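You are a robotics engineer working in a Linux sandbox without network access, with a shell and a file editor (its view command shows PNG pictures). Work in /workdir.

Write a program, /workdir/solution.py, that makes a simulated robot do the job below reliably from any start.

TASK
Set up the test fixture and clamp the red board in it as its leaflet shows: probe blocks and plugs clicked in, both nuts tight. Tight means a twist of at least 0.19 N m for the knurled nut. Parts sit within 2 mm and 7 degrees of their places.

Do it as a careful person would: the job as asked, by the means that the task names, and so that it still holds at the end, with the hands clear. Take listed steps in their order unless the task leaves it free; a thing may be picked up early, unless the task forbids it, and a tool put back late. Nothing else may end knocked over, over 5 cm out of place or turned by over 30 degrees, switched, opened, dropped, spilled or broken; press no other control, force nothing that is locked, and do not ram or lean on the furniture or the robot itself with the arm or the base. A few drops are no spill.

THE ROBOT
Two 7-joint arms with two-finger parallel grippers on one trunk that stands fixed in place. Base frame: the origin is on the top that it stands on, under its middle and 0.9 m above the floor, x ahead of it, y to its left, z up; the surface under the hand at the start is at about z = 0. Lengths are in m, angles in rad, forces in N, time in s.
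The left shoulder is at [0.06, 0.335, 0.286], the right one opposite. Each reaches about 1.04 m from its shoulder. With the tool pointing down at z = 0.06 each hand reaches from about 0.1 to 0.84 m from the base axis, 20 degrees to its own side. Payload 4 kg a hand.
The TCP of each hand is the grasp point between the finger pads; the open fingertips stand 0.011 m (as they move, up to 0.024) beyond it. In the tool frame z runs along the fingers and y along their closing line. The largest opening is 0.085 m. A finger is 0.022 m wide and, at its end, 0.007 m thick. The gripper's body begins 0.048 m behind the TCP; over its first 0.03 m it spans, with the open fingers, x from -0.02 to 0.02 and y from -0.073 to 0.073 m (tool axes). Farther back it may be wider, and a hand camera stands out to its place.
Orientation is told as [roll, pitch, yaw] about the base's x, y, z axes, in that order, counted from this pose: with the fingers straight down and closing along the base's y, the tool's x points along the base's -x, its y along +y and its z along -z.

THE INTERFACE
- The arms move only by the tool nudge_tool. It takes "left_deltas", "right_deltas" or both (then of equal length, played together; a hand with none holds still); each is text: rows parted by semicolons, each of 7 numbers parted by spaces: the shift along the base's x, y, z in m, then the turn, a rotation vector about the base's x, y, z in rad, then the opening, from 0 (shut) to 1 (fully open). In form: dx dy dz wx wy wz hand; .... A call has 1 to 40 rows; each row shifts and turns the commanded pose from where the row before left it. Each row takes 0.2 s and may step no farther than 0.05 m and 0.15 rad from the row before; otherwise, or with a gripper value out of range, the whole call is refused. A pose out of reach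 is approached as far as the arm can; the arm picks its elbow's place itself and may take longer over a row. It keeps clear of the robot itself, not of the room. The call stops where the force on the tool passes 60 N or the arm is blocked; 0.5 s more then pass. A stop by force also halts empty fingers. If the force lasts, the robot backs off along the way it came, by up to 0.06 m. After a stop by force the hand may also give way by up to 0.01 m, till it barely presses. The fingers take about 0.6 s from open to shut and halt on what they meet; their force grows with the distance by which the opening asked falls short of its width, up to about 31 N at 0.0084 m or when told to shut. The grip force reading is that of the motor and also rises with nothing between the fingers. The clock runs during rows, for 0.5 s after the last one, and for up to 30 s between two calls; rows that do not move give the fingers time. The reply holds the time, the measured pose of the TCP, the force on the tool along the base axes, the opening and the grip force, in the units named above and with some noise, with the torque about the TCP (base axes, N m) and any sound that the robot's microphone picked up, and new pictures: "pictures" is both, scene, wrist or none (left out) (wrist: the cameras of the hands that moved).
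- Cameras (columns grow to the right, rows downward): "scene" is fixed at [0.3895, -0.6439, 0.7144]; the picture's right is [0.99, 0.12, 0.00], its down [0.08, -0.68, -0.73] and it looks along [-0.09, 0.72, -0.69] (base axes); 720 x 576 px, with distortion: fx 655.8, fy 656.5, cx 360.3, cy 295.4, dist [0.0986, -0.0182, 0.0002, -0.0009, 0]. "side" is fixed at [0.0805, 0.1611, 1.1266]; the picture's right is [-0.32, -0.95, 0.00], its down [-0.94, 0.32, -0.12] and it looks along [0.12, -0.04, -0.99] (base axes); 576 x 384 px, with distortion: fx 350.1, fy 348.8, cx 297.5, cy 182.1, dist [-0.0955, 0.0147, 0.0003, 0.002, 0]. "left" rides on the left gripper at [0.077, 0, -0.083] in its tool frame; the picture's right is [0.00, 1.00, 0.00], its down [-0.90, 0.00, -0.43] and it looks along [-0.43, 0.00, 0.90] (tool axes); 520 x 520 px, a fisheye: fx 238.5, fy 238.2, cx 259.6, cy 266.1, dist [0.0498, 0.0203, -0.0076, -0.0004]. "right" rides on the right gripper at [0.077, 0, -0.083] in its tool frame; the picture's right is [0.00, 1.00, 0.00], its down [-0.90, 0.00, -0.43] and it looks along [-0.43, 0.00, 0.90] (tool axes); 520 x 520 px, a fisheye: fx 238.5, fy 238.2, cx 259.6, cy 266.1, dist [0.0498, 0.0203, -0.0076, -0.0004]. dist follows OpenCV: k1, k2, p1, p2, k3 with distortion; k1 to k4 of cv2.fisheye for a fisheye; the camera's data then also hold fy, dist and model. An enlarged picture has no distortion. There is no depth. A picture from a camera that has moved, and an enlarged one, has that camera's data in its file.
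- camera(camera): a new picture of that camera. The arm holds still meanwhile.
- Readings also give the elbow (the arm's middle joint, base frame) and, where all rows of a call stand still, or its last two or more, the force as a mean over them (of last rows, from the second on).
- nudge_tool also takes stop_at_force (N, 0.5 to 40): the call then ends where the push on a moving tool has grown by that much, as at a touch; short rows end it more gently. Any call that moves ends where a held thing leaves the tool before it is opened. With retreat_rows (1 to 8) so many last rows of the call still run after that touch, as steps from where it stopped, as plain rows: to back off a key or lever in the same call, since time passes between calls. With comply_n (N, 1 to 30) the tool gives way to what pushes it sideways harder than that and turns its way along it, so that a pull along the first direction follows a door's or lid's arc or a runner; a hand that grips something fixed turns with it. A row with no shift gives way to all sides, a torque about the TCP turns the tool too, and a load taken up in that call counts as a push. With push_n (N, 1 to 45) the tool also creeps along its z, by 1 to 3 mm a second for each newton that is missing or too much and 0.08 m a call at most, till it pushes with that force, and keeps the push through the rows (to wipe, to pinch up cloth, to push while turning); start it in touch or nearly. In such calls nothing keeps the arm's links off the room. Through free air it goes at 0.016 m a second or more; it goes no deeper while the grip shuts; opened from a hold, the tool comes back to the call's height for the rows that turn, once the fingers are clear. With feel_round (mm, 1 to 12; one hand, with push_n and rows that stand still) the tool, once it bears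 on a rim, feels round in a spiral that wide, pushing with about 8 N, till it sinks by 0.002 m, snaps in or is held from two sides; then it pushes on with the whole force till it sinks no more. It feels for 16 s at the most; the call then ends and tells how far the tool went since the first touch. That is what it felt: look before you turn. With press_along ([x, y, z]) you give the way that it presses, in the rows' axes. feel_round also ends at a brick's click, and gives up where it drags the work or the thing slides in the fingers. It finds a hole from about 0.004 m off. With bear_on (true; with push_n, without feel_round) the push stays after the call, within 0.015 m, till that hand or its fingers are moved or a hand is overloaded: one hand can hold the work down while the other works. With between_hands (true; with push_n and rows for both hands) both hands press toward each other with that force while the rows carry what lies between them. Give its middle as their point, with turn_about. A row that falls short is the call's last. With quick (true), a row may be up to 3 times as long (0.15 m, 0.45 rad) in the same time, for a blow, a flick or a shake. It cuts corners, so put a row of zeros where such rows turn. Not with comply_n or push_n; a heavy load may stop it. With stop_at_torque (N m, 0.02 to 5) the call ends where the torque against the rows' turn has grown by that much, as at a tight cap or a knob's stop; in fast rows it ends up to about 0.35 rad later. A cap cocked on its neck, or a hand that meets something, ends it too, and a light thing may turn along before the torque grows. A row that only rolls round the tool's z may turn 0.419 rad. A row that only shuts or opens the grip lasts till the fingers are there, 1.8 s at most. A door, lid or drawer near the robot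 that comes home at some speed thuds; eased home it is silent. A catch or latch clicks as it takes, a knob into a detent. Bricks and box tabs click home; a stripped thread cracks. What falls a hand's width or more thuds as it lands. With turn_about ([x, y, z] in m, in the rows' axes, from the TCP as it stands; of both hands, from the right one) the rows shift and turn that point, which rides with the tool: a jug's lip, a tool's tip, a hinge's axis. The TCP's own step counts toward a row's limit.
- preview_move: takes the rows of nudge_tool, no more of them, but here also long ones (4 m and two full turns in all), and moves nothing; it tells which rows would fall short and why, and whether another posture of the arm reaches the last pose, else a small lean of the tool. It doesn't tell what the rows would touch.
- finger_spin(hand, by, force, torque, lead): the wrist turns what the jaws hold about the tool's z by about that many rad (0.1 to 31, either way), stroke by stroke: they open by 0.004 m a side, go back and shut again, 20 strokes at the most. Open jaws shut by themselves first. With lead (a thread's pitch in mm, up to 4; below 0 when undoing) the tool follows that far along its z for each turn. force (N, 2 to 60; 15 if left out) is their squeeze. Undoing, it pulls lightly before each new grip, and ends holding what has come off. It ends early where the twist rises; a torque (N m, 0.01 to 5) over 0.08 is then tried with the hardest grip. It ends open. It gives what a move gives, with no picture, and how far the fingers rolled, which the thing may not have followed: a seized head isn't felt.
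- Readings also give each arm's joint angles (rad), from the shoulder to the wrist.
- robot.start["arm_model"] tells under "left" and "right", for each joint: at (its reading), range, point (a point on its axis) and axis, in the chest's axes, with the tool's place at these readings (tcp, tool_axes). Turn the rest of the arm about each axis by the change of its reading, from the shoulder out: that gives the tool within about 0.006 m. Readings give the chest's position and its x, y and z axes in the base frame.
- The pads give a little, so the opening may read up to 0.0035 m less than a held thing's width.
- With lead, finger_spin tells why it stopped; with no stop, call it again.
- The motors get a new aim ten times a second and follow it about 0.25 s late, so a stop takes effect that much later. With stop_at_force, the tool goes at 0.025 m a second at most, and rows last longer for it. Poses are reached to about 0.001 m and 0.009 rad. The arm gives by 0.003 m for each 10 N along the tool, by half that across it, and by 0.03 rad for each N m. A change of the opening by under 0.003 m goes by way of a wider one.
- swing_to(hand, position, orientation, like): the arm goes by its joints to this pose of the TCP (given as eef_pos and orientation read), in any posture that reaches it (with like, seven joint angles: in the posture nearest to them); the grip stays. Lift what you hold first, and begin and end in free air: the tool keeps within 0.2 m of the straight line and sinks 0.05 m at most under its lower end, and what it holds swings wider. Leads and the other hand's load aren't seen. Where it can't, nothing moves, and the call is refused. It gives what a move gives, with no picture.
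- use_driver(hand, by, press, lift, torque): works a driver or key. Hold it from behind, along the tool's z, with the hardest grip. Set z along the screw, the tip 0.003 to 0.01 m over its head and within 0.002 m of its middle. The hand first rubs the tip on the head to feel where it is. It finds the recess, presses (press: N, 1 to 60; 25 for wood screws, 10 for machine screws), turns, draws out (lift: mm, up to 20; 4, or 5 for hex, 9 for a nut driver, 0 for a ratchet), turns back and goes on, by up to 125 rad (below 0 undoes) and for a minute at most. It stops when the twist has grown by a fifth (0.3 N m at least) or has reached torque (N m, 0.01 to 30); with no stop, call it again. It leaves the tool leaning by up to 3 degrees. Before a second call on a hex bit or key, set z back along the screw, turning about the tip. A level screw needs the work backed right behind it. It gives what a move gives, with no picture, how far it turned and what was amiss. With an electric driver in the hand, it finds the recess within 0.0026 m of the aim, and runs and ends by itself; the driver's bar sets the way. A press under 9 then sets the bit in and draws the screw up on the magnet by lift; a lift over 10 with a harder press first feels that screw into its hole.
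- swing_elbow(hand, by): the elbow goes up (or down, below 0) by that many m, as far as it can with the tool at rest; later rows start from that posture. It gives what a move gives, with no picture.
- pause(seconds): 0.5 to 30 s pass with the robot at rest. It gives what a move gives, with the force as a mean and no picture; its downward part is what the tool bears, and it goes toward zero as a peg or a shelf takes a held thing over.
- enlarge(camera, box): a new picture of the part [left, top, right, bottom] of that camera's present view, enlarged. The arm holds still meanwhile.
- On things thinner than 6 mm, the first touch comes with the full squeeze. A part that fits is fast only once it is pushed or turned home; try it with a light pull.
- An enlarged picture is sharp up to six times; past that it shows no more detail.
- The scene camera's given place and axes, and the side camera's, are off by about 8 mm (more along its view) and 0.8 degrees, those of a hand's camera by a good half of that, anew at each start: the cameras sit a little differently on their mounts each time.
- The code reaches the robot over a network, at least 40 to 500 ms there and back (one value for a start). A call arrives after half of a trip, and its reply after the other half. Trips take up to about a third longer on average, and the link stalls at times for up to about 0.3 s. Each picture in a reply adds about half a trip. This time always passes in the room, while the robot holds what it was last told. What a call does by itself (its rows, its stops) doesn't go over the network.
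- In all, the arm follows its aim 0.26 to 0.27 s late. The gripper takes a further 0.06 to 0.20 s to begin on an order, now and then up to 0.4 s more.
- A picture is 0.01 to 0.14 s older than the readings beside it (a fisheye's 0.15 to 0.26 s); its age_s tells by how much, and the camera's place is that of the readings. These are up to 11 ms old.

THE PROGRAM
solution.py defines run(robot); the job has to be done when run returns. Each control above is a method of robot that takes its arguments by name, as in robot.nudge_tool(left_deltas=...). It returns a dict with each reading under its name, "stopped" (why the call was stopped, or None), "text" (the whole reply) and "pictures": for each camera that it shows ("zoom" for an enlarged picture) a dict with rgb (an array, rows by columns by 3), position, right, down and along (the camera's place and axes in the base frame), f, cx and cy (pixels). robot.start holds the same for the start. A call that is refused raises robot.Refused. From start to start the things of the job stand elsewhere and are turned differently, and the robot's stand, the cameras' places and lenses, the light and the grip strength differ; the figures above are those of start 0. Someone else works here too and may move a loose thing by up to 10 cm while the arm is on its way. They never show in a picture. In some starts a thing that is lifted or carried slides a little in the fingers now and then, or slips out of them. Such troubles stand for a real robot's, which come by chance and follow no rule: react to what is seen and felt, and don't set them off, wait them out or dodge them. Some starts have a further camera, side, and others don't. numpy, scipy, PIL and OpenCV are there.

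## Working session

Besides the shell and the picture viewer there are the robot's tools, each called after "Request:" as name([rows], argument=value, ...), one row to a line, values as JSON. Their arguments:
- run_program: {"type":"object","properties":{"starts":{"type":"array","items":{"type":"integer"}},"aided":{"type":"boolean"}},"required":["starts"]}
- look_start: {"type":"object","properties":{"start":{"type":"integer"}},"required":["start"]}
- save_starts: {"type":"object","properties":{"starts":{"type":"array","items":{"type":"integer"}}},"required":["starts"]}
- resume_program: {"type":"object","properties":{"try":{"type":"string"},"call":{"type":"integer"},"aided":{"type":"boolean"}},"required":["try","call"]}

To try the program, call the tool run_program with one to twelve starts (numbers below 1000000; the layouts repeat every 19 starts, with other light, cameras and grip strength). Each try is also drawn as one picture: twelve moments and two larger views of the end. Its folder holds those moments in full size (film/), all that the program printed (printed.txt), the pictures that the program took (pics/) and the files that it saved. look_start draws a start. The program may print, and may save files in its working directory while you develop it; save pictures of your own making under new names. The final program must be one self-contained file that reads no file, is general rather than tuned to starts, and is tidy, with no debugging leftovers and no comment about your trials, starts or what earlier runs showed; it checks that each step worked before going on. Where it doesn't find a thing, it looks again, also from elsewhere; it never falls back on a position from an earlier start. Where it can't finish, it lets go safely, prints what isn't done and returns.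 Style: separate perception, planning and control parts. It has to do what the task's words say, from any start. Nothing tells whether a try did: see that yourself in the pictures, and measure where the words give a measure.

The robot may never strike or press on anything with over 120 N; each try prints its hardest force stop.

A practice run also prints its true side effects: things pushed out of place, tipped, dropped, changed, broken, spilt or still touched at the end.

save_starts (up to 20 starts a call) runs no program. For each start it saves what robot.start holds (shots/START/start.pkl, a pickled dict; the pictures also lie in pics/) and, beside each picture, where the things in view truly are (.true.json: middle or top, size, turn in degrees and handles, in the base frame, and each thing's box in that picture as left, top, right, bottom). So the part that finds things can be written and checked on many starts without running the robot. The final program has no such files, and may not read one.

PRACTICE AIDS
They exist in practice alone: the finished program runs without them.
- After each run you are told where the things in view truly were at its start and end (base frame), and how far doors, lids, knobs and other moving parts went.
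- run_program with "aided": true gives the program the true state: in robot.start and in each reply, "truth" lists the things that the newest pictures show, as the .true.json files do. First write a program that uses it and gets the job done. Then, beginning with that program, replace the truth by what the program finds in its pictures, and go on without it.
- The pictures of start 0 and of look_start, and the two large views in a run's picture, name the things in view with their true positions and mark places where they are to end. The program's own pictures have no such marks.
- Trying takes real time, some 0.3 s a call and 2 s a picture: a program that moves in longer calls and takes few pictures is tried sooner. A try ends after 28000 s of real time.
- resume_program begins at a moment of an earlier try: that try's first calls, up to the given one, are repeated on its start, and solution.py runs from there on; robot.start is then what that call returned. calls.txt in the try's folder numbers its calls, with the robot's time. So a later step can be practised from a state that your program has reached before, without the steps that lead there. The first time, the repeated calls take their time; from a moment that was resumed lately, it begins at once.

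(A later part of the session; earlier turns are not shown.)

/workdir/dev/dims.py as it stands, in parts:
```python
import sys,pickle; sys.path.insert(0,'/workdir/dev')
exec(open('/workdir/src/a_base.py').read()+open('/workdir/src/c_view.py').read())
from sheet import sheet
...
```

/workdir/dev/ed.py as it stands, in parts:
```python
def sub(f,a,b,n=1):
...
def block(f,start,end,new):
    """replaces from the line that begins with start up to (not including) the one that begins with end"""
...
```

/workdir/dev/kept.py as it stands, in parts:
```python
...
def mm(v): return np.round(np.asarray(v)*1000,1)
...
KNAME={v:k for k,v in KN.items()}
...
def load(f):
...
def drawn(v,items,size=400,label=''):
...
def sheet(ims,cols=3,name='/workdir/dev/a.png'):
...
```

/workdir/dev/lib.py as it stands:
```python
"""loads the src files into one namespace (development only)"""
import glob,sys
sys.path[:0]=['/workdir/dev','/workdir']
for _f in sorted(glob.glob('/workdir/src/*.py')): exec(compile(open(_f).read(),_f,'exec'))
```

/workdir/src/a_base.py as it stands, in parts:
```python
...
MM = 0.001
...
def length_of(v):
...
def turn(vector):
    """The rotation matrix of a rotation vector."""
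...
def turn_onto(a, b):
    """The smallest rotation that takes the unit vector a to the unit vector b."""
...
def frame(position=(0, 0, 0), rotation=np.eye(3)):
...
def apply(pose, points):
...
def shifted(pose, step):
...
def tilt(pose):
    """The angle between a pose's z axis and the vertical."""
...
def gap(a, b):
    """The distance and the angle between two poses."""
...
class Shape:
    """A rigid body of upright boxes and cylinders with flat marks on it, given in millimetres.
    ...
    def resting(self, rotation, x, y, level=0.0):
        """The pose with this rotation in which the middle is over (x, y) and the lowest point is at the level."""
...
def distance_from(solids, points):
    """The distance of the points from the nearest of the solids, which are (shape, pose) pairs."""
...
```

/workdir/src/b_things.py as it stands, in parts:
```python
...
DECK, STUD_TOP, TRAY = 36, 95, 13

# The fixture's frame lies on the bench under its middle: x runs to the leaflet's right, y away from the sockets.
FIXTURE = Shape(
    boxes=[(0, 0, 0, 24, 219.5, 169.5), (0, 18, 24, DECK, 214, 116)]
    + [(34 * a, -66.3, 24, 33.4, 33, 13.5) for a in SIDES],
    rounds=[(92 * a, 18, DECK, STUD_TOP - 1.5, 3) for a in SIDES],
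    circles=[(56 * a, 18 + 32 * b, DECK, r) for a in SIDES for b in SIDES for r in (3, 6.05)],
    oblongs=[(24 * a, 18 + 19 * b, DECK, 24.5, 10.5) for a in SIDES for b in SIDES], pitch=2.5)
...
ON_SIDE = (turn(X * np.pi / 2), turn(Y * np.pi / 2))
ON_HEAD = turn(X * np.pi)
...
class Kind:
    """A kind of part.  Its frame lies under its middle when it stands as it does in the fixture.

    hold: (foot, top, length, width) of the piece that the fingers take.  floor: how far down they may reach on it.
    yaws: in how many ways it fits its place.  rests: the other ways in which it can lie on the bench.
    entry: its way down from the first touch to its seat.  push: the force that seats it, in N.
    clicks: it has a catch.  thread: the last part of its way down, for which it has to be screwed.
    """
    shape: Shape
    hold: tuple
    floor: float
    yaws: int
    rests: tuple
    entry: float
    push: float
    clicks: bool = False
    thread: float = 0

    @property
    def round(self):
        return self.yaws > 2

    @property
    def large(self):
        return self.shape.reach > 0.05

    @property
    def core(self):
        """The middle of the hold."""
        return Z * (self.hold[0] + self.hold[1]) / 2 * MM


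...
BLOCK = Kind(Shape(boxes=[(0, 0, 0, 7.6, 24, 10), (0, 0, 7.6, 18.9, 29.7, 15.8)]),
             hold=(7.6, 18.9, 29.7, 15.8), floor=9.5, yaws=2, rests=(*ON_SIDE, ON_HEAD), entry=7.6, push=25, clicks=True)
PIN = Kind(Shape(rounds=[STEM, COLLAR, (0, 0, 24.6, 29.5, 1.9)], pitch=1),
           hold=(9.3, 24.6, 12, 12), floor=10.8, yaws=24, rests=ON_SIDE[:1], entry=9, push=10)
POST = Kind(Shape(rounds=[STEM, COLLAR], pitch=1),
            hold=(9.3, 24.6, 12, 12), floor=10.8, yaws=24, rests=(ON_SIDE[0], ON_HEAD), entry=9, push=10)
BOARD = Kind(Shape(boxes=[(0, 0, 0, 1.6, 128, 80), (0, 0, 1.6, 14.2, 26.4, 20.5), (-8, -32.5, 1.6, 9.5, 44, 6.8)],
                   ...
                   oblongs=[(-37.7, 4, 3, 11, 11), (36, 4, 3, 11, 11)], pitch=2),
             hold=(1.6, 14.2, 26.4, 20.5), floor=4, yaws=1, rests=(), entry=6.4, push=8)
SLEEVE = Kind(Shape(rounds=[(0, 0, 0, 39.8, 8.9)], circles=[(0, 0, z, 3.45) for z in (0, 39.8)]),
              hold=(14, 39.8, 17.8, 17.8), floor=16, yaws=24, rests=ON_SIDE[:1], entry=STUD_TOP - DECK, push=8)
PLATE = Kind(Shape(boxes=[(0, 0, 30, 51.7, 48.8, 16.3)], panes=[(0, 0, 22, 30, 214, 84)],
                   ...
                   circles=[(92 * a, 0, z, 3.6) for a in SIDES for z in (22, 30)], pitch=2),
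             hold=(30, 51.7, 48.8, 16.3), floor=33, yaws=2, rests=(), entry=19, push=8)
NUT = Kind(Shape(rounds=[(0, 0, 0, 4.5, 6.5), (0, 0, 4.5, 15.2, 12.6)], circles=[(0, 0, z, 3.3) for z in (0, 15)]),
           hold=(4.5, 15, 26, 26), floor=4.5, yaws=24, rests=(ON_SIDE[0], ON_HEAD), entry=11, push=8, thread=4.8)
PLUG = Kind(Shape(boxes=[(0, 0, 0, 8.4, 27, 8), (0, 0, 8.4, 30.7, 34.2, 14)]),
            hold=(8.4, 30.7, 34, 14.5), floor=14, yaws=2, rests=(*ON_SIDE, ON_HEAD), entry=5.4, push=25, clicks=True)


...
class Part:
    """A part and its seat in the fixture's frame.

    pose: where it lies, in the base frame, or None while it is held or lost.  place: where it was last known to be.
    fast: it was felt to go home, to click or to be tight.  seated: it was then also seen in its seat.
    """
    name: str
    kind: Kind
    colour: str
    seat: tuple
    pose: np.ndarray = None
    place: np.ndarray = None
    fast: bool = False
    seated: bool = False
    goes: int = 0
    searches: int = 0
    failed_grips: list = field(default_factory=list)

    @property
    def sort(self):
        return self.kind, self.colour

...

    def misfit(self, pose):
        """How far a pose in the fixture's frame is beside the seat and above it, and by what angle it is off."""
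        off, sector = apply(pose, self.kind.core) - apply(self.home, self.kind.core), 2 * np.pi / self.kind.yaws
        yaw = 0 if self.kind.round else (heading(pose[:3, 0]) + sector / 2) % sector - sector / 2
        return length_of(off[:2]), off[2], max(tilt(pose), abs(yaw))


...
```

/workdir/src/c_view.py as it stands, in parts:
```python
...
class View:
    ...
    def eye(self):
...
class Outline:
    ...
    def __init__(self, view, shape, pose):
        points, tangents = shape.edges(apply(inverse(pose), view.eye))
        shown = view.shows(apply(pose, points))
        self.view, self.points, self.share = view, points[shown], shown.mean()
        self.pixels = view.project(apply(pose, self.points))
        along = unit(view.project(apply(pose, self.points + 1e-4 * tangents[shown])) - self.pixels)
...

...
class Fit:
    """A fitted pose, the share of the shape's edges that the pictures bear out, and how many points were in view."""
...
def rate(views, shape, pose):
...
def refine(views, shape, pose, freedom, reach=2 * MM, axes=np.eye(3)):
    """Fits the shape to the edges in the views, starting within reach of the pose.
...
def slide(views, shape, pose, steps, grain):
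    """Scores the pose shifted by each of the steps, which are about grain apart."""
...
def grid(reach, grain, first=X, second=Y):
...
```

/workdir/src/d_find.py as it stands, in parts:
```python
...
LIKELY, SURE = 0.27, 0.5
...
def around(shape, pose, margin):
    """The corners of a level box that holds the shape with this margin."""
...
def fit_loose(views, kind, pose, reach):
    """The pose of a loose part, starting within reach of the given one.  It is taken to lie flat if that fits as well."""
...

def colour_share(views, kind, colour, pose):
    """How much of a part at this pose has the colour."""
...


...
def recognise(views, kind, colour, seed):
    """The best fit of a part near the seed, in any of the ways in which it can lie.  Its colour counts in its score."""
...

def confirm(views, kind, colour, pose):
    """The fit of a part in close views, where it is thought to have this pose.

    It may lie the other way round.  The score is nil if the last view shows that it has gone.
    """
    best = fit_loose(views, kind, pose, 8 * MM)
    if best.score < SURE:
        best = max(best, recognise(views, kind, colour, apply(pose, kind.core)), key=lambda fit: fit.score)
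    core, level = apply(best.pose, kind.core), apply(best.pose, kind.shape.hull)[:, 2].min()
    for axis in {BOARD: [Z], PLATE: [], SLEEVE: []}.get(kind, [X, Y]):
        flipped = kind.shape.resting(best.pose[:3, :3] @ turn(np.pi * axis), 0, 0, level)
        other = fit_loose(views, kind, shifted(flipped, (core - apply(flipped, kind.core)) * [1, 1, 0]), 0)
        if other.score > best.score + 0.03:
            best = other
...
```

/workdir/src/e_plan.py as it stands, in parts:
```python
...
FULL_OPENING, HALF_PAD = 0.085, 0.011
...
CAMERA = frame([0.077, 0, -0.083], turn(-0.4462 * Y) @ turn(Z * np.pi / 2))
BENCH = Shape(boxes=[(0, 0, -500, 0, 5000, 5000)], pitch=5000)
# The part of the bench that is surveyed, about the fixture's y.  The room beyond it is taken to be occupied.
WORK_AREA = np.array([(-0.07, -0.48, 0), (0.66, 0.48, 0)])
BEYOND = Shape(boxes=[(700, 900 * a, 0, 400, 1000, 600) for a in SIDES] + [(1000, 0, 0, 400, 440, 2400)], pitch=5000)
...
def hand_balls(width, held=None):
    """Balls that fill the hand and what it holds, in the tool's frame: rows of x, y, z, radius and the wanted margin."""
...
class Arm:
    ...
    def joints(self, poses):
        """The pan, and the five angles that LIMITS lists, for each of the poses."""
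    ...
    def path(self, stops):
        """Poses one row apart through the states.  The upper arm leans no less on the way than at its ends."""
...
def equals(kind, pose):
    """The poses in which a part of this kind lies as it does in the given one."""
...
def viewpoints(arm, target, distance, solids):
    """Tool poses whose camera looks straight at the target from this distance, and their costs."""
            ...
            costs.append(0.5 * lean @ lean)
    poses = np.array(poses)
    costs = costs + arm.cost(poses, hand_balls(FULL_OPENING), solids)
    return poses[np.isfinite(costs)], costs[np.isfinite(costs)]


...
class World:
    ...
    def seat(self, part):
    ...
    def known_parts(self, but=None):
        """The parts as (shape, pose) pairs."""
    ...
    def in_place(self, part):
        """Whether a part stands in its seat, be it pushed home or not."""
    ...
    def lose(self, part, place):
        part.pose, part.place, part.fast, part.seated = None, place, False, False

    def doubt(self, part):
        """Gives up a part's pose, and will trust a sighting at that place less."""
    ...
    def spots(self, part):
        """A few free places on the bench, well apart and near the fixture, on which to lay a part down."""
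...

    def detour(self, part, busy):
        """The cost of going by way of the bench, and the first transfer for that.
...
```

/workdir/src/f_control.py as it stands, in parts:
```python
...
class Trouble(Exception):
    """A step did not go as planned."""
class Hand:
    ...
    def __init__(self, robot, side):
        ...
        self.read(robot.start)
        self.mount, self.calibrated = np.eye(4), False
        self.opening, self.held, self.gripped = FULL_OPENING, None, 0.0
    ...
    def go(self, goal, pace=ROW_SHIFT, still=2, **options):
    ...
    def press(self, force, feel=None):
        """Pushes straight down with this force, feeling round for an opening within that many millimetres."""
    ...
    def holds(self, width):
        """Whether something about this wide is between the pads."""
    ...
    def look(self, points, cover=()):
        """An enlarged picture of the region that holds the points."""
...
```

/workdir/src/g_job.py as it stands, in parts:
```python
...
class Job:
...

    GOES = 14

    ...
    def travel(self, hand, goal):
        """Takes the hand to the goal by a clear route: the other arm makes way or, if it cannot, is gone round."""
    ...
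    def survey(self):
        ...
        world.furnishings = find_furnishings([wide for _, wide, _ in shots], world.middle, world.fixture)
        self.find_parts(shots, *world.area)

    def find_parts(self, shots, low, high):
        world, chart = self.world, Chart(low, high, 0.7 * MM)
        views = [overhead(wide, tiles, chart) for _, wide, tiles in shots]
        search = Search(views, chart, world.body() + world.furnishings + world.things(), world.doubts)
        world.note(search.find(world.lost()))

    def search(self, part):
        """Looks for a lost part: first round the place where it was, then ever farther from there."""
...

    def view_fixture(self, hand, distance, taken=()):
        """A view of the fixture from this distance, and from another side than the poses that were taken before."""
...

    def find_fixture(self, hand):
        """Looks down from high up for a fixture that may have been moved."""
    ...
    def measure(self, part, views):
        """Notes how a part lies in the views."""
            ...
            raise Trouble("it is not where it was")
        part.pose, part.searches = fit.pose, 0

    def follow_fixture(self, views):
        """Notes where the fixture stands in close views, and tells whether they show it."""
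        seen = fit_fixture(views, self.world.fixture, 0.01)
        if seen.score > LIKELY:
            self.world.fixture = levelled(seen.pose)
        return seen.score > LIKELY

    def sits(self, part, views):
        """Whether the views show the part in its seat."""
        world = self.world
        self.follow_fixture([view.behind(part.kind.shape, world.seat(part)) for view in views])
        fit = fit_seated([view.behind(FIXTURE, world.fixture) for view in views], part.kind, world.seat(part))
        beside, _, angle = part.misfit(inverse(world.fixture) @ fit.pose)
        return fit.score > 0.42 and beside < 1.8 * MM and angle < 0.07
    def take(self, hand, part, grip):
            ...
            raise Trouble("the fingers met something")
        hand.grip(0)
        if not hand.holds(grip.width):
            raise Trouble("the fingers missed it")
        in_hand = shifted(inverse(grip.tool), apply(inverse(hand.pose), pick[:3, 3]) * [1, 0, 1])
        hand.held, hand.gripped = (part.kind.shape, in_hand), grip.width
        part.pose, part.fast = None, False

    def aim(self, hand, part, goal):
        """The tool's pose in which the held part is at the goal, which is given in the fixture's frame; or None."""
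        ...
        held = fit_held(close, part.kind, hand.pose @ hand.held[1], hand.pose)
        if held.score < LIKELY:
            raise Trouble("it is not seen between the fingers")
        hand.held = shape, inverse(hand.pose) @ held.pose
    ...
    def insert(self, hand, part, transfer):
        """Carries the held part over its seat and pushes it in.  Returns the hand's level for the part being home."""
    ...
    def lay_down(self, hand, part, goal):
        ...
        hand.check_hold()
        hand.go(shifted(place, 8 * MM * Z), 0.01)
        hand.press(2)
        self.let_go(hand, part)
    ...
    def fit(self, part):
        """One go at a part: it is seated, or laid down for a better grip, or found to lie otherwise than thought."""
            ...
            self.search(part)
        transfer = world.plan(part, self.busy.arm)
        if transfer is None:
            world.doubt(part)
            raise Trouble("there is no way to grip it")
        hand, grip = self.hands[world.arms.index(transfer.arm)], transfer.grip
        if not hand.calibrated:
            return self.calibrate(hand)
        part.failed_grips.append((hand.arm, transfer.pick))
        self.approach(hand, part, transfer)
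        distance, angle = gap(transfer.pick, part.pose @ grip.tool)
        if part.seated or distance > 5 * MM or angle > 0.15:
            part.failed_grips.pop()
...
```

```bash
cd /workdir && python3 dev/show.py 020_start46 345 490 | cut -c1-200 | grep -v "fixture v"
```

```text
== 020_start46
[347 621s] confirm v065 0.86 [0.6 -0.3 0] [0 0 -0.] at [499.7 175. 7.6] tilt 0 true[-0.7 1. 0.4] t0
[350 626s] took w 24.0 of 26.0 [-0.1 0 -0.1]
[353 628s] held v067 0.81 57 [-0.4 0.1 0] [0 0 0.] true[0.1 1.4 -0.1] t0
[356 634s] drive True heights [14.4 5.4 5.4] moved [-0.8 -0.6 -9.] [0 -0.1 -0.1]
[357 699s] finger l 1 {'by': 31, 'lead': 1, 'torque': 0.3} [380.1 222.4 114.5] F [0.5, -0.5, -0.6] w 0.037 fingers rolled: 17.977 | strokes: 6
[359 771s] finger l 1 {'by': 31, 'lead': 1, 'torque': 0.3} [380. 221.6 112.] F [0.7, 0.4, 1.2] w 0.037 fingers rolled: 15.708 | strokes: 6
[361 811s] finger l 1 {'by': 31, 'lead': 1, 'torque': 0.3} [379.8 222.7 112.6] F [-0.1, 0.2, -0.2] w 0.037 fingers rolled: 4.503 | strokes: 4 | stopped: the twist at the wrist rose to the torque asked
[364 813s] seated? v069 0.63 93 [-0.2 0.1 0] [0 0.1 0] true[-0.3 0 -0.6] t0
[364 813s] SEATED left knurled nut
[364 813s] PLAN right knurled nut L seat 2.16 lean 13 0 w 26.0 short 0 real 1445
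[368 823s] confirm v070 0.49 [2.1 1.9 4.5] [-1.3 -5.2 1.2] at [416.1 333.8 16.6] tilt 14 true[-1.1 2.2 3.4] t21
[368 823s] again right knurled nut
[368 823s] PLAN right knurled nut L seat 0.46 lean 14 0 w 26.0 short 0 real 1457
[372 828s] confirm v071 0.48 [0.7 -0.2 -0.1] [-1. -4.3 1.] at [416.2 333.7 16.5] tilt 16 true[-1.2 2.3 3.5] t21
[375 834s] took w 26.6 of 26.0 [0.3 0 0.5]
[378 839s] held v073 0.38 81 [1.4 -0.3 -0.2] [0.1 5.8 0] true[-0.2 -0.8 4.] t33
[381 847s] l 5 push8 f3 [380. 38.5 118.] F [-0.4, -0.3, 1.3] w 0.0243 went: [-0.0019, 0.0003, -0.0063] | row 5 (left hand): SANK
[381 847s] drive True heights [14.2 8.7 2.2] moved [-1.7 -0.1 -12.] [-0.6 0.1 -0.1]
[382 871s] finger l 1 {'by': 31, 'lead': 1, 'torque': 0.3} [382.4 39.6 116.2] F [-0.1, 0.6, -0.3] w 0.0052 fingers rolled: 5.061 | strokes: 2 | stopped: the grip shut on nothing
[384 874s] again right knurled nut
[384 874s] PLAN right knurled nut L seat 0.09 lean 10 0 w 26.0 short 0 real 1533
[388 881s] seated? v075 0.07 186 [0.4 -0.8 0] [0 0 -0.] true?
[388 881s] confirm v076 0.0 [7. 5.5 -5.] [5.3 3.5 -0.9] at [389. 41.5 87.2] tilt 8 true?
[388 881s] TROUBLE it is not where it was
[406 896s] NOTE yellow-nut:0.45 n 1 lost []
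[406 896s] PLAN right knurled nut R STAGE 0.52 lean 0 0 w 15.2 short 0 real 1589
[410 910s] confirm v077 0.58 [0.2 0.4 0] [0 0 2.3] at [304.7 -0.7 12.6] tilt 90 true[-1.7 -0.3 -0.6] t90
[413 916s] took w 14.9 of 15.2 [0.9 0 -0.2]
[418 925s] again right knurled nut
[418 925s] PLAN right knurled nut R STAGE 1.39 lean 45 45 w 26.0 short 0 real 1624
[423 939s] confirm v078 0.61 [-0.3 0 -4.5] [-0.1 -0.2 -0.6] at [399.8 -64.6 12.6] tilt 90 true[-0.8 -0.4 -0.6] t90
[426 944s] took w 24.0 of 26.0 [0.3 0 0.4]
[432 960s] again right knurled nut
[432 960s] PLAN right knurled nut R seat 0.07 lean 0 0 w 26.0 short 0 real 1657
[436 966s] confirm v079 0.8 [-0.3 1.1 -3.1] [0.3 0.2 0] at [199.9 236. 7.6] tilt 0 true[-0.9 -1. 0.4] t0
[439 971s] took w 25.9 of 26.0 [-0.4 0 -0.5]
[442 975s] held v081 0.8 73 [0.1 0.4 0.1] [0. 0.1 0] true[-1.1 -0.6 0.3] t1
[445 981s] drive True heights [13.7 5.4 5.4] moved [0.8 -0.5 -8.3] [0 -0.2 -0.1]
[446 1046s] finger r 1 {'by': 31, 'lead': 1, 'torque': 0.3} [379.7 38.1 113.9] F [0.8, 0.0, -0.4] w 0.0383 fingers rolled: 17.802 | strokes: 6
[448 1119s] finger r 1 {'by': 31, 'lead': 1, 'torque': 0.3} [380.2 38.4 111.2] F [0.0, -0.5, 0.2] w 0.0357 fingers rolled: 15.533 | strokes: 6
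[450 1167s] finger r 1 {'by': 31, 'lead': 1, 'torque': 0.3} [380.2 38.4 113.4] F [-1.0, 0.0, 0.2] w 0.0373 fingers rolled: 4.939 | strokes: 5 | stopped: the twist at the wrist rose to the torque asked
[453 1169s] seated? v083 0.7 93 [0 -0.5 0] [0 0 -0.] true[-0.5 -0.9 -0.6] t0
[453 1169s] SEATED right knurled nut
[453 1169s] PLAN purple plug R seat 0.41 lean 0 0 w 14.5 short 0 real 2057
[457 1177s] confirm v084 0.6 [0.7 0.2 0] [0 0 -0.5] at [482.5 -19.4 15.4] tilt 0 true[-0.5 0.4 0.6] t0
[460 1183s] took w 15.1 of 14.5 [0.3 0 -0.4]
[463 1187s] held v086 0.58 96 [0. 0.4 0] [0 -0.2 0.3] true[-1.5 -0.2 -0.6] t0
[466 1200s] r 5 push25 f3 [296.4 163.1 66.9] F [-0.5, -0.3, 0.8] w 0.015 went: [0.0005, -0.0009, -0.0058] | heard: snap | row 5 (right hand): SANK
[466 1200s] drive True heights [8. 6.1 0] moved [1.2 -1.1 -8.] [0 0.7 0]
[469 1203s] seated? v088 0.53 99 [0.4 1.1 0] [0.1 0 0.3] true[-0.5 1. 0.6] t1
[469 1203s] SEATED purple plug
[469 1203s] PLAN white plug R seat 0.38 lean 0 0 w 14.5 short 0 real 2130
[473 1207s] confirm v089 0.54 [-0.3 0.6 0] [0 0 0.5] at [215.9 27.6 15.4] tilt 0 true?
[476 1212s] took w 15.2 of 14.5 [-0.2 0 -0.8]
[479 1215s] held v091 0.54 96 [0.3 0.3 0] [-0.1 -0.3 0] true?
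[482 1222s] r 5 push25 f3 [296.2 95.6 66.8] F [-0.2, 0.0, 0.7] w 0.0152 went: [0.0005, 0.0006, -0.0054] | heard: snap | row 5 (right hand): SANK
[482 1222s] drive True heights [8.3 5.5 0.3] moved [1.3 1.3 -8.] [-0.1 0.5 -0.1]
[485 1225s] seated? v093 0.41 96 [0.1 0.9 0] [-0.1 0 0.3] true?
[485 1225s] again white plug
[485 1225s] PLAN white plug R seat 0.53 lean 0 0 w 34.0 short 0 real 2178
[489 1232s] seated? v095 0.48 183 [-0.5 -0.2 0] [-0.1 -0.1 0.1] true?
[489 1232s] SEATED white plug
[489 1232s] PLAN left knurled nut R seat 0.07 lean 0 0 w 26.0 short 0 real 2186
```

```bash
cd /workdir && cat > dev/stats.py <<'EOF'
"""score statistics of the kept fits: stats.py <folder glob>"""
import glob,re,sys,collections,numpy as np
S=collections.defaultdict(list)
for f in sorted(sum((glob.glob(f'/workdir/runs/{g}/out.txt') for g in sys.argv[1:]),[])):
    name=None
    for l in open(f):
        m=re.search(r'PLAN (.*?) (L|R|None)',l)
        if m: name=m[1]; name=name.split()[-1] if name!='white plug' else 'wplug'
        m=re.search(r'(confirm|held|seated\?) (v\d+) ([\d.]+)',l)
        if m:
            t=re.search(r'tilt (\d+)',l); tt=re.search(r' t(\d+)$',l.strip())
            odd='*' if (t and int(t[1]) not in (0,90,180)) or (m[1]=='held' and tt and int(tt[1])>4) else ''
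            S[m[1],name].append((float(m[3]),odd))
for k in sorted(S): 
    v=sorted(S[k]); print(*k,len(v),' '.join(f"{int(round(a*100))}{b}" for a,b in v[:14]),'| med',v[len(v)//2][0])
EOF
python3 dev/stats.py '016_*' '017_*' '020_*'
```

```text
confirm block 67 0 0 0 0 49* 52* 52* 55 56 57* 58 59 63 63 | med 0.76
confirm board 11 59* 61 61* 63 63* 65 67* 67* 68* 68* 74* | med 0.65
confirm nut 37 0 0* 48* 49* 58 59* 61 61 65* 67 67* 67* 68 69 | med 0.73
confirm pin 27 55 60 63 65 66* 71 71* 71* 73 73 73 73 74 74 | med 0.74
confirm plate 11 47 47 53 53 55 57 57 57 58 60 63 | med 0.57
confirm plug 11 53 55 56 56 57 59 59 60 61 61 75* | med 0.59
confirm post 28 55 58 59 60 60 61 63 64 64 64 64 66 67 69 | med 0.7
confirm sleeve 21 76 76 77* 80 80 80 81 81 82 82 83 84 85 85 | med 0.83
confirm wplug 13 46 49 52 54 55 56 57 59 61 62 62 62 71 | med 0.57
held block 45 36* 44* 64 70 70 70 72 73 73 75 76 76 77 77 | med 0.8
held board 11 54 56 60 61 62 63 64 65 67 70 73 | med 0.63
held nut 21 38* 60 66 67 69 72 73 73 75 76 77 80 80 81 | med 0.77
held pin 20 60 63 64 65 65 67 67 67 67 69 70 71 71 71 | med 0.7
held plate 12 40 44 44 45 46 48 50 53 54 54 56 56 | med 0.5
held plug 12 50 58 62 65 65 66 67 68 68 69 70 78 | med 0.67
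held post 22 53 55 55 61 62 63 64 64 65 66 66 67 67 69 | med 0.67
held sleeve 20 67 67 68 71 71 72 72 73 73 73 73 74 75 75 | med 0.73
held wplug 9 54 54 55 55 61 70 71 72 73 | med 0.61
seated? block 30 29 32 35 71 78 79 82 82 82 84 85 85 86 86 | med 0.87
seated? board 6 61 61 63 63 65 72 | med 0.63
seated? nut 23 7 60 63 63 65 66 66 66 68 68 69 69 70 70 | med 0.69
seated? pin 12 52 53 54 58 60 64 65 66 67 71 72 76 | med 0.65
seated? plate 6 51 52 56 58 59 59 | med 0.58
seated? plug 5 48 53 54 56 63 | med 0.54
seated? post 12 63 63 66 67 71 72 73 74 75 83 83 83 | med 0.73
seated? sleeve 12 80 80 80 80 81 81 84 84 84 86 87 87 | med 0.84
seated? wplug 8 31 40 41 43 48 51 56 60 | med 0.48
```

```bash
cd /workdir/dev && OMP_NUM_THREADS=1 python3 kept.py 020_35:12 020_35:13 020_46:70 && ls ../runs/020_start35/v0*confirm* | wc -l && python3 - <<'EOF'
import pickle
d=pickle.load(open('/workdir/runs/020_start35/v012_confirm.pkl','rb')); T=d['truth']; T=T['things'] if isinstance(T,dict) else T
print([t for t in T if 'block' in t['name']][-1])
EOF
```

```text
14
{'name': 'probe block', 'centre': [0.585, 0.511, 0.012], 'size': [0.03, 0.016, 0.023], 'yaw': 38.0, 'tilt': 0, 'foot_top_z': [0.0, 0.023]}
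```

View /workdir/dev/a.png

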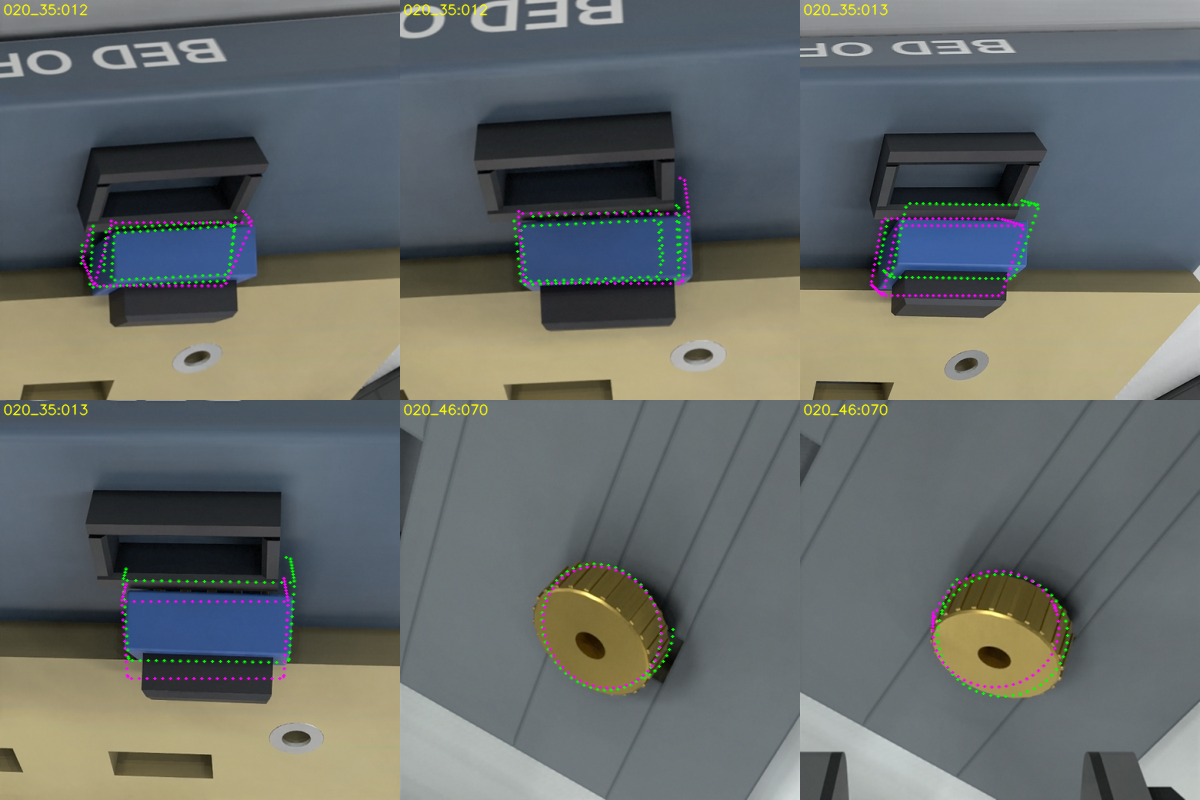

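```bash
cd /workdir/dev && cat > t17.py <<'EOF'
from kept import *
import sys,time
from multiprocessing import Pool
def tumbled(views, kind, seed):
    count = 160 if kind.round else 70
    z = np.linspace(-1, 1, count)
    axes = np.c_[np.sqrt(1-z**2)*np.cos(2.4*np.arange(count)), np.sqrt(1-z**2)*np.sin(2.4*np.arange(count)), z]
    grain=1.8*MM
    steps=np.vstack([grid(6*grain,grain)+k*1.5*grain*Z for k in range(-3,4)])
    trials=[]
    for axis in axes:
        for yaw in np.arange(0,6.28/kind.yaws,0.35):
            R=turn_onto(Z,axis)@turn(yaw*Z); pose=frame(seed-R@kind.core,R)
            s=slide(views,kind.shape,pose,steps,grain); trials.append((s.max(),shifted(pose,steps[s.argmax()])))
    trials.sort(key=lambda t:-t[0])
    fits=[refine(views,kind.shape,p,np.array([0.003,0.003,0.003,0.15,0.15,0 if kind.round else 0.15]),3*MM,p[:3,:3]) for _,p in trials[:16]]
    k=int(np.argmax([f.score for f in fits]))
    return fits[k],k
def one(a):
    d=load(a); kind=d['kind']; t0=time.time(); old=rate(d['views'],kind.shape,d['fit'])
    f,k=tumbled(d['views'],kind,apply(d['pose'],kind.core)); f2=fit_loose(d['views'],kind,f.pose,0)
    T=d['truth']; T=T['things'] if isinstance(T,dict) else T; m=apply(f2.pose,kind.shape.middle); t=min(T,key=lambda t:np.linalg.norm(t['centre']-m))
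    print(a,KNAME[kind],f"old {old.score:.2f} t{np.degrees(tilt(d['fit'])):.0f} new {f.score:.2f} {f2.score:.2f} rank {k} t{np.degrees(tilt(f2.pose)):.0f} true {t['tilt']} {mm(t['centre']-m)} {time.time()-t0:.0f}s",flush=True)
    return [drawn(v,[(kind.shape,f2.pose)],300,label=d['tag']) for v in d['views'][-1:]]
with Pool(2) as P: sheet(sum(P.map(one,sys.argv[1:],1),[]),4)
EOF
OMP_NUM_THREADS=1 python3 t17.py 020_35:12 020_35:13 020_35:22 020_35:25 020_35:26 020_35:28 020_46:70 020_46:71
```

```text
020_35:13 block old 0.52 t20 new 0.65 0.65 rank 1 t57 true 146 [-7.1  1.2  5.3] 20s
020_35:12 block old 0.52 t146 new 0.75 0.77 rank 2 t48 true 146 [-5.8  0.7 17.9] 22s
020_35:22 block old 0.49 t12 new 0.67 0.67 rank 0 t133 true 133 [ 1.   1.1 -1.3] 21s
020_35:25 block old 0.57 t106 new 0.71 0.71 rank 14 t133 true 133 [ 1.3  1.  -1.4] 20s
020_35:26 block old 0.65 t128 new 0.71 0.71 rank 6 t130 true 133 [ 2.4  1.3 -1.1] 20s
020_35:28 block old 0.67 t135 new 0.68 0.67 rank 13 t135 true 133 [ 1.   1.1 -1.3] 21s
020_46:70 nut old 0.49 t14 new 0.73 0.76 rank 10 t22 true 21 [-1.   0.3 -0.8] 7s
020_46:71 nut old 0.48 t16 new 0.76 0.76 rank 0 t21 true 21 [-1.1  1.2  0.9] 7s
```

View /workdir/dev/a.png

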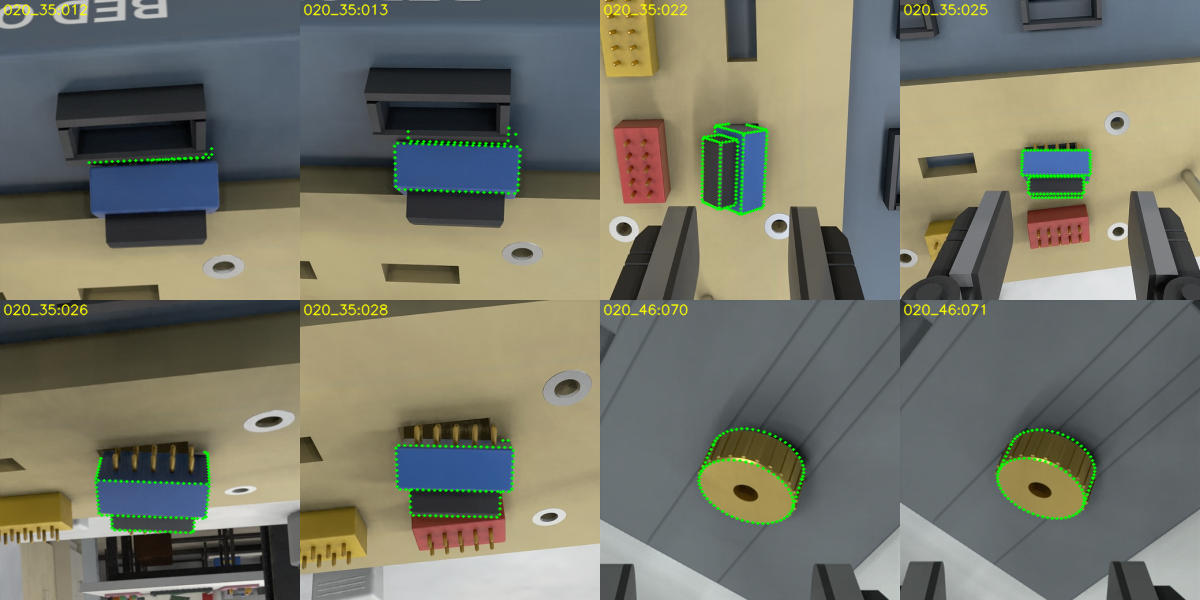

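```bash
cd /workdir && grep -n "\.share\b" src/*.py dev/hooks*.py | head; cat > /tmp/e2.py <<'EOF'
import sys; sys.path.insert(0,'/workdir/dev')
from ed import *
f='b_things.py'
sub(f,'''    entry: its way down from the first touch to its seat.  push: the force that seats it, in N.
    clicks:''','''    entry: its way down from the first touch to its seat.  push: the force that seats it, in N.
    fair: the share of its edges that a close picture has to bear out for a pose to be relied on.
    clicks:''')
sub(f,'''    push: float
''','''    push: float
    fair: float
''')
sub(f,'''             hold=(7.6, 18.9, 29.7, 15.8), floor=9.5, yaws=2, rests=(*ON_SIDE, ON_HEAD), entry=7.6, push=25, clicks=True)''',
'''             hold=(7.6, 18.9, 29.7, 15.8), floor=9.5, yaws=2, rests=(*ON_SIDE, ON_HEAD),
             entry=7.6, push=25, fair=0.58, clicks=True)''')
sub(f,'''rests=ON_SIDE[:1], entry=9, push=10)''','''rests=ON_SIDE[:1], entry=9, push=10, fair=0.53)''')
sub(f,'''rests=(ON_SIDE[0], ON_HEAD), entry=9, push=10)''','''rests=(ON_SIDE[0], ON_HEAD), entry=9, push=10, fair=0.5)''')
sub(f,'''entry=6.4, push=8)''','''entry=6.4, push=8, fair=0.47)''')
sub(f,'''entry=STUD_TOP - DECK, push=8)''','''entry=STUD_TOP - DECK, push=8, fair=0.58)''')
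sub(f,'''entry=19, push=8)''','''entry=19, push=8, fair=0.38)''')
sub(f,'''           hold=(4.5, 15, 26, 26), floor=4.5, yaws=24, rests=(ON_SIDE[0], ON_HEAD), entry=11, push=8, thread=4.8)''',
'''           hold=(4.5, 15, 26, 26), floor=4.5, yaws=24, rests=(ON_SIDE[0], ON_HEAD),
           entry=11, push=8, fair=0.56, thread=4.8)''')
sub(f,'''            hold=(8.4, 30.7, 34, 14.5), floor=14, yaws=2, rests=(*ON_SIDE, ON_HEAD), entry=5.4, push=25, clicks=True)''',
'''            hold=(8.4, 30.7, 34, 14.5), floor=14, yaws=2, rests=(*ON_SIDE, ON_HEAD),
            entry=5.4, push=25, fair=0.45, clicks=True)''')
sub(f,'''    fast: it was felt to go home, to click or to be tight.  seated: it was then also seen in its seat.
''','''    vague: it lies askew, and a close look did not show just how.
    fast: it was felt to go home, to click or to be tight.  seated: it was then also seen in its seat.
''')
sub(f,'''    fast: bool = False
''','''    vague: bool = False
    fast: bool = False
''')
sub(f,'''    def misfit(self, pose):
''','''    @property
    def standard(self):
        """The score asked of a fit of this part.  It is lowered with each go, as the light may be poor."""
        return max(0.27, self.kind.fair - 0.015 * self.goes)

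    def misfit(self, pose):
''')

f='d_find.py'
sub(f,'''def confirm(views, kind, colour, pose):
''','''def fit_tumbled(views, kind, seed):
    """The best fit of a part that may lie at any angle near the seed, but not inside the things that cover the views."""
    grain, spin, lowest = (3 * MM, 0.17, 0.6) if kind.large else (1.8 * MM, 0.35, -1)
    heights = np.linspace(lowest, 1, 160 if kind.round else 25 if kind.large else 70)
    axes = [turn(2.4 * k * Z) @ [np.sqrt(1 - z * z), 0, z] for k, z in enumerate(heights)]
    solids = views[-1].cover + [(BENCH, np.eye(4))]
    steps = np.vstack([grid(6 * grain, grain) + 1.5 * k * grain * Z for k in range(-3, 4)])
    free, trials = distance_from(solids, seed + steps) > 4 * MM, []
    for axis, yaw in itertools.product(axes, np.arange(0, 6.28 / kind.yaws, spin)):
        rotation = turn_onto(Z, axis) @ turn(yaw * Z)
        pose = frame(seed - rotation @ kind.core, rotation)
        scores = slide(views, kind.shape, pose, steps, grain) * free
        trials.append((scores.max(), shifted(pose, steps[scores.argmax()])))
    trials = [pose for _, pose in sorted(trials, key=lambda trial: -trial[0])
              if distance_from(solids, apply(pose, kind.shape.hull)).min() > -3 * grain]
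    fits = [fit_loose(views, kind, pose, 0) for pose in trials[:20]]
    most = max([fit.count for fit in fits], default=0)
    return max(fits, key=lambda fit: fit.score * min(fit.count, 0.8 * most), default=Fit(np.eye(4)))


def confirm(views, kind, colour, pose):
''')
sub(f,'''    It may lie the other way round.  The score is nil if the last view shows that it has gone.
''','''    It may lie otherwise, or the other way round.  The score is nil if the last view shows that it has gone.
''')
sub(f,'''        best = max(best, recognise(views, kind, colour, apply(pose, kind.core)), key=lambda fit: fit.score)
''','''        best = max(best, recognise(views, kind, colour, apply(pose, kind.core)), key=lambda fit: fit.score)
    if best.score < kind.fair + 0.05 * (not lies_flat(kind, best.pose)):
        other = fit_tumbled(views, kind, apply(pose, kind.core))
        if other.score > max(best.score + 0.05, kind.fair):
            best = other
''')
sub(f,'''def colour_share(''','''def lies_flat(kind, pose):
    """Whether a part rests squarely on the bench itself."""
    up = np.abs(pose[2, :3])
    return (up.max() > 0.999 or kind.round and up[2] < 0.02) and apply(pose, kind.shape.hull)[:, 2].min() < 1 * MM


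def colour_share(''')
sub('e_plan.py','''BENCH = Shape(boxes=[(0, 0, -500, 0, 5000, 5000)], pitch=5000)
''','')
sub('b_things.py','''# The fixture's frame lies''','''BENCH = Shape(boxes=[(0, 0, -500, 0, 5000, 5000)], pitch=5000)

# The fixture's frame lies''')
sub('c_view.py','''self.view, self.points, self.share = view, points[shown], shown.mean()''','''self.view, self.points = view, points[shown]''')

f='e_plan.py'
sub(f,'''part.pose, part.place, part.fast, part.seated = None, place, False, False''','''part.pose, part.place, part.vague, part.fast, part.seated = None, place, False, False, False''')
block(f,'''    def detour(self, part, busy):''',None,'''    def remainder(self, part, pose):
        """The cost of seating a part from a pose on the bench, for which it may first have to be stood upright."""
        plan = self.transfer(part, pose, equals(part.kind, self.seat(part)), True, part)
        if not plan and tilt(pose) > 0.8:
            plan = self.transfer(part, pose, equals(part.kind, frame(pose[:3, 3] * [1, 1, 0])), False, part)
        return plan.cost + 1.5 * (not plan.seating) if plan else 6

    def detour(self, part, busy):
        """The cost of going by way of the bench, and the first transfer for that.

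        The part is stood upright there if it can be.  Otherwise it is laid on its side, or just moved to a freer place.
        """
        kind, plans = part.kind, []
        rests = [(np.eye(3), 1.2)] + [(ON_SIDE[0], 4)] * int(tilt(part.pose) > 0.8) + [(part.pose[:3, :3], np.inf)]
        for rest, enough in rests:
            upright = rest[2, 2] == 1
            for spot, k in itertools.product(self.spots(part), range(-(-4 // kind.yaws) if upright else 4)):
                goal = kind.shape.resting(turn(Z * k * np.pi / 2) @ rest, *spot)
                first = self.transfer(part, part.pose, equals(kind, goal) if upright else goal[None], False, part, busy)
                if first:
                    plans.append((first.cost + self.remainder(part, first.goal), first))
                    if plans[-1][0] < enough:
                        break
            if plans:
                break
        return min(plans, key=lambda plan: plan[0], default=(np.inf, None))

    def plan(self, part, busy):
        """The next transfer of a part, or None.

        A vague part is first laid on the bench.  Of two like parts, each gets the seat that suits it better.
        """
        def direct(target, source):
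            return self.transfer(target, source.pose, equals(target.kind, self.seat(target)), True, source, busy)

        def cost(plan):
            return plan.cost if plan else 10

        best = direct(part, part)
        if best and self.in_place(part):
            return best
        if part.vague:
            return self.detour(part, busy)[1] or best
        for twin in self.parts:
            if twin is not part and twin.sort == part.sort and twin.pose is not None and not self.in_place(twin):
                swapped = direct(part, twin)
                if cost(swapped) + cost(direct(twin, part)) < cost(best) + cost(direct(twin, twin)) - 0.3:
                    best, part.pose, twin.pose = swapped, twin.pose, part.pose
        if cost(best) > 3:
            total, detour = self.detour(part, busy)
            if total + 1 < (best.cost if best else np.inf):
                return detour
        return best
''')

f='f_control.py'
sub(f,'''self.mount, self.calibrated = np.eye(4), False''','''self.mount = np.eye(4)''')

f='g_job.py'
sub(f,'GOES = 14','GOES = 22')
sub(f,'''        self.find_parts(shots, *world.area)

''','''        self.find_parts(shots, *world.area)
        for hand in (self.busy, self.other(self.busy)):
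            with contextlib.suppress(Trouble):
                if not self.calibrate(hand):
                    self.find_fixture(hand)
                    self.calibrate(hand)

''')
block(f,'''    def view_fixture(self''','''    def find_fixture(self''','''    def circle(self, hand, points, distances, cover):
        """Views of the points from these distances, each from another side."""
        hand.opening, views, taken = FULL_OPENING, [], []
        for distance in distances:
            poses, costs = viewpoints(hand.arm, points.mean(0), distance, self.world.solids(hand.arm))
            costs += 0.1 * np.abs(hand.arm.joints(poses)[1][:, 4] - hand.arm.joints(hand.pose[None])[1][0, 4])
            costs -= [min([1.1] + [gap(pose, before)[1] for before in taken]) for pose in poses]
            for k in np.argsort(costs)[:min(4, np.isfinite(costs).sum())]:
                with contextlib.suppress(Trouble):
                    self.travel(hand, poses[k])
                    views.append(hand.look(points, cover))
                    taken.append(hand.pose)
                    break
        if not views:
            raise Trouble(f"the {hand.side} hand cannot get a close look")
        return views

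    def calibrate(self, hand):
        """Looks at the bare fixture to learn exactly how the hand's camera sits on its mount.  Tells whether it did."""
        world = self.world
        views = self.circle(hand, around(FIXTURE, world.fixture, 0.01), (0.33, 0.24, 0.3, 0.24, 0.27), world.known_parts())
        mounts, fixture, count = calibrate([views], world.fixture)
        if count >= 3:
            hand.mount, world.fixture = mounts[0], fixture
        return count >= 3

''')
sub('e_plan.py','''    poses = np.array(poses)
    costs = costs + arm.cost(poses, hand_balls(FULL_OPENING), solids)
    return poses[np.isfinite(costs)], costs[np.isfinite(costs)]
''','''    poses = np.array(poses)
    return poses, costs + arm.cost(poses, hand_balls(FULL_OPENING), solids)
''')
sub(f,'''        part.pose, part.searches = fit.pose, 0

''','''        part.pose, part.searches = fit.pose, 0
        part.vague = fit.score < part.standard and not lies_flat(part.kind, fit.pose) and not world.in_place(part)

    def reconsider(self, part):
        """Looks closely at a part that seems to lie where it cannot be gripped.  Returns a transfer for it."""
        world, points = self.world, around(part.kind.shape, part.pose, 0.02)
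        hand = min(self.hands, key=lambda hand: length_of(hand.arm.shoulder - points[0]))
        self.measure(part, self.circle(hand, points, (0.2, 0.2), world.known_parts(part) + world.furnishings))
        transfer = world.plan(part, hand.arm)
        if transfer is None:
            world.doubt(part)
            raise Trouble("there is no way to grip it")
        return transfer

''')
sub(f,'''        hand.grip(0)
        if not hand.holds(grip.width):
''','''        hand.grip(0)
        if hand.holds(0):
            self.world.doubt(part)
        if not hand.holds(grip.width):
''')
sub(f,'''        part.pose, part.fast = None, False

    def aim''','''        part.pose, part.vague, part.fast = None, False, False

    def aim''')
sub(f,'''        if held.score < LIKELY:
            raise Trouble("it is not seen between the fingers")''','''        if held.score < part.standard:
            raise Trouble("it does not sit between the fingers as it should")''')
sub(f,'''        transfer = world.plan(part, self.busy.arm)
        if transfer is None:
            world.doubt(part)
            raise Trouble("there is no way to grip it")
        hand, grip = self.hands[world.arms.index(transfer.arm)], transfer.grip
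        if not hand.calibrated:
            return self.calibrate(hand)
''','''        transfer = world.plan(part, self.busy.arm) or self.reconsider(part)
        hand, grip = self.hands[world.arms.index(transfer.arm)], transfer.grip
''')
sub(f,'''        if part.seated or distance > 5 * MM or angle > 0.15:''','''        if part.seated or distance > 5 * MM or angle > 0.15 or part.vague and transfer.seating:''')
sub(f,'''        hand.go(shifted(place, 8 * MM * Z), 0.01)
        hand.press(2)''','''        hand.go(shifted(place, 8 * MM * Z), 0.01, stop_at_force=3)
        hand.press(2)''')
EOF
python3 /tmp/e2.py && ./build.sh && python3 dev/undef.py | grep -v "unused in"; cd dev; cat > t17.py <<'EOF'
from kept import *
import sys,time
from multiprocessing import Pool
def one(a):
    d=load(a); kind=d['kind']; t0=time.time(); old=rate(d['views'],kind.shape,d['fit'])
    f2=confirm(d['views'],kind,d['colour'],d['pose'])
    T=d['truth']; T=T['things'] if isinstance(T,dict) else T; m=apply(f2.pose,kind.shape.middle); t=min(T,key=lambda t:np.linalg.norm(t['centre']-m))
    print(a,KNAME[kind],f"old {old.score:.2f} t{np.degrees(tilt(d['fit'])):.0f} new {f2.score:.2f} t{np.degrees(tilt(f2.pose)):.0f} true {t['tilt']} {mm(t['centre']-m)} {time.time()-t0:.0f}s",flush=True)
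    return [drawn(v,[(kind.shape,f2.pose)],300,label=d['tag']) for v in d['views'][-1:]]
with Pool(2) as P: sheet(sum(P.map(one,sys.argv[1:],1),[]),4)
EOF
OMP_NUM_THREADS=1 python3 t17.py 020_35:12 020_35:13 020_35:22 020_35:25 020_35:26 020_35:28 020_46:70 020_46:71 020_46:76 020_29:12
```

```text
src/c_view.py:130:        self.view, self.points, self.share = view, points[shown], shown.mean()
undefined []
unused ['run']
long lines []
020_35:13 block old 0.52 t20 new 0.64 t126 true 146 [-0.5  1.5  0.5] 25s
020_35:12 block old 0.52 t146 new 0.70 t44 true 146 [-4.4  1.   4.3] 29s
020_35:22 block old 0.49 t12 new 0.49 t12 true 133 [-4.8  3.9  9.1] 27s
020_35:26 block old 0.65 t128 new 0.65 t128 true 133 [ 2.6  1.3 -0.6] 0s
020_35:28 block old 0.67 t135 new 0.67 t135 true 133 [ 1.   1.1 -1.3] 0s
020_35:25 block old 0.57 t106 new 0.71 t133 true 133 [ 1.3  1.  -1.4] 28s
020_46:70 nut old 0.49 t14 new 0.74 t21 true 21 [-1.   0.2 -0.8] 9s
020_46:71 nut old 0.48 t16 new 0.77 t21 true 21 [-1.1  1.1  0.8] 10s
020_46:76 nut old 0.12 t8 new 0.00 t8 true 0 [ -8.   -3.5 -31.2] 9s
020_29:12 block old 0.00 t0 new 0.00 t0 true 0 [41.1 51.9  2.5] 27s
```

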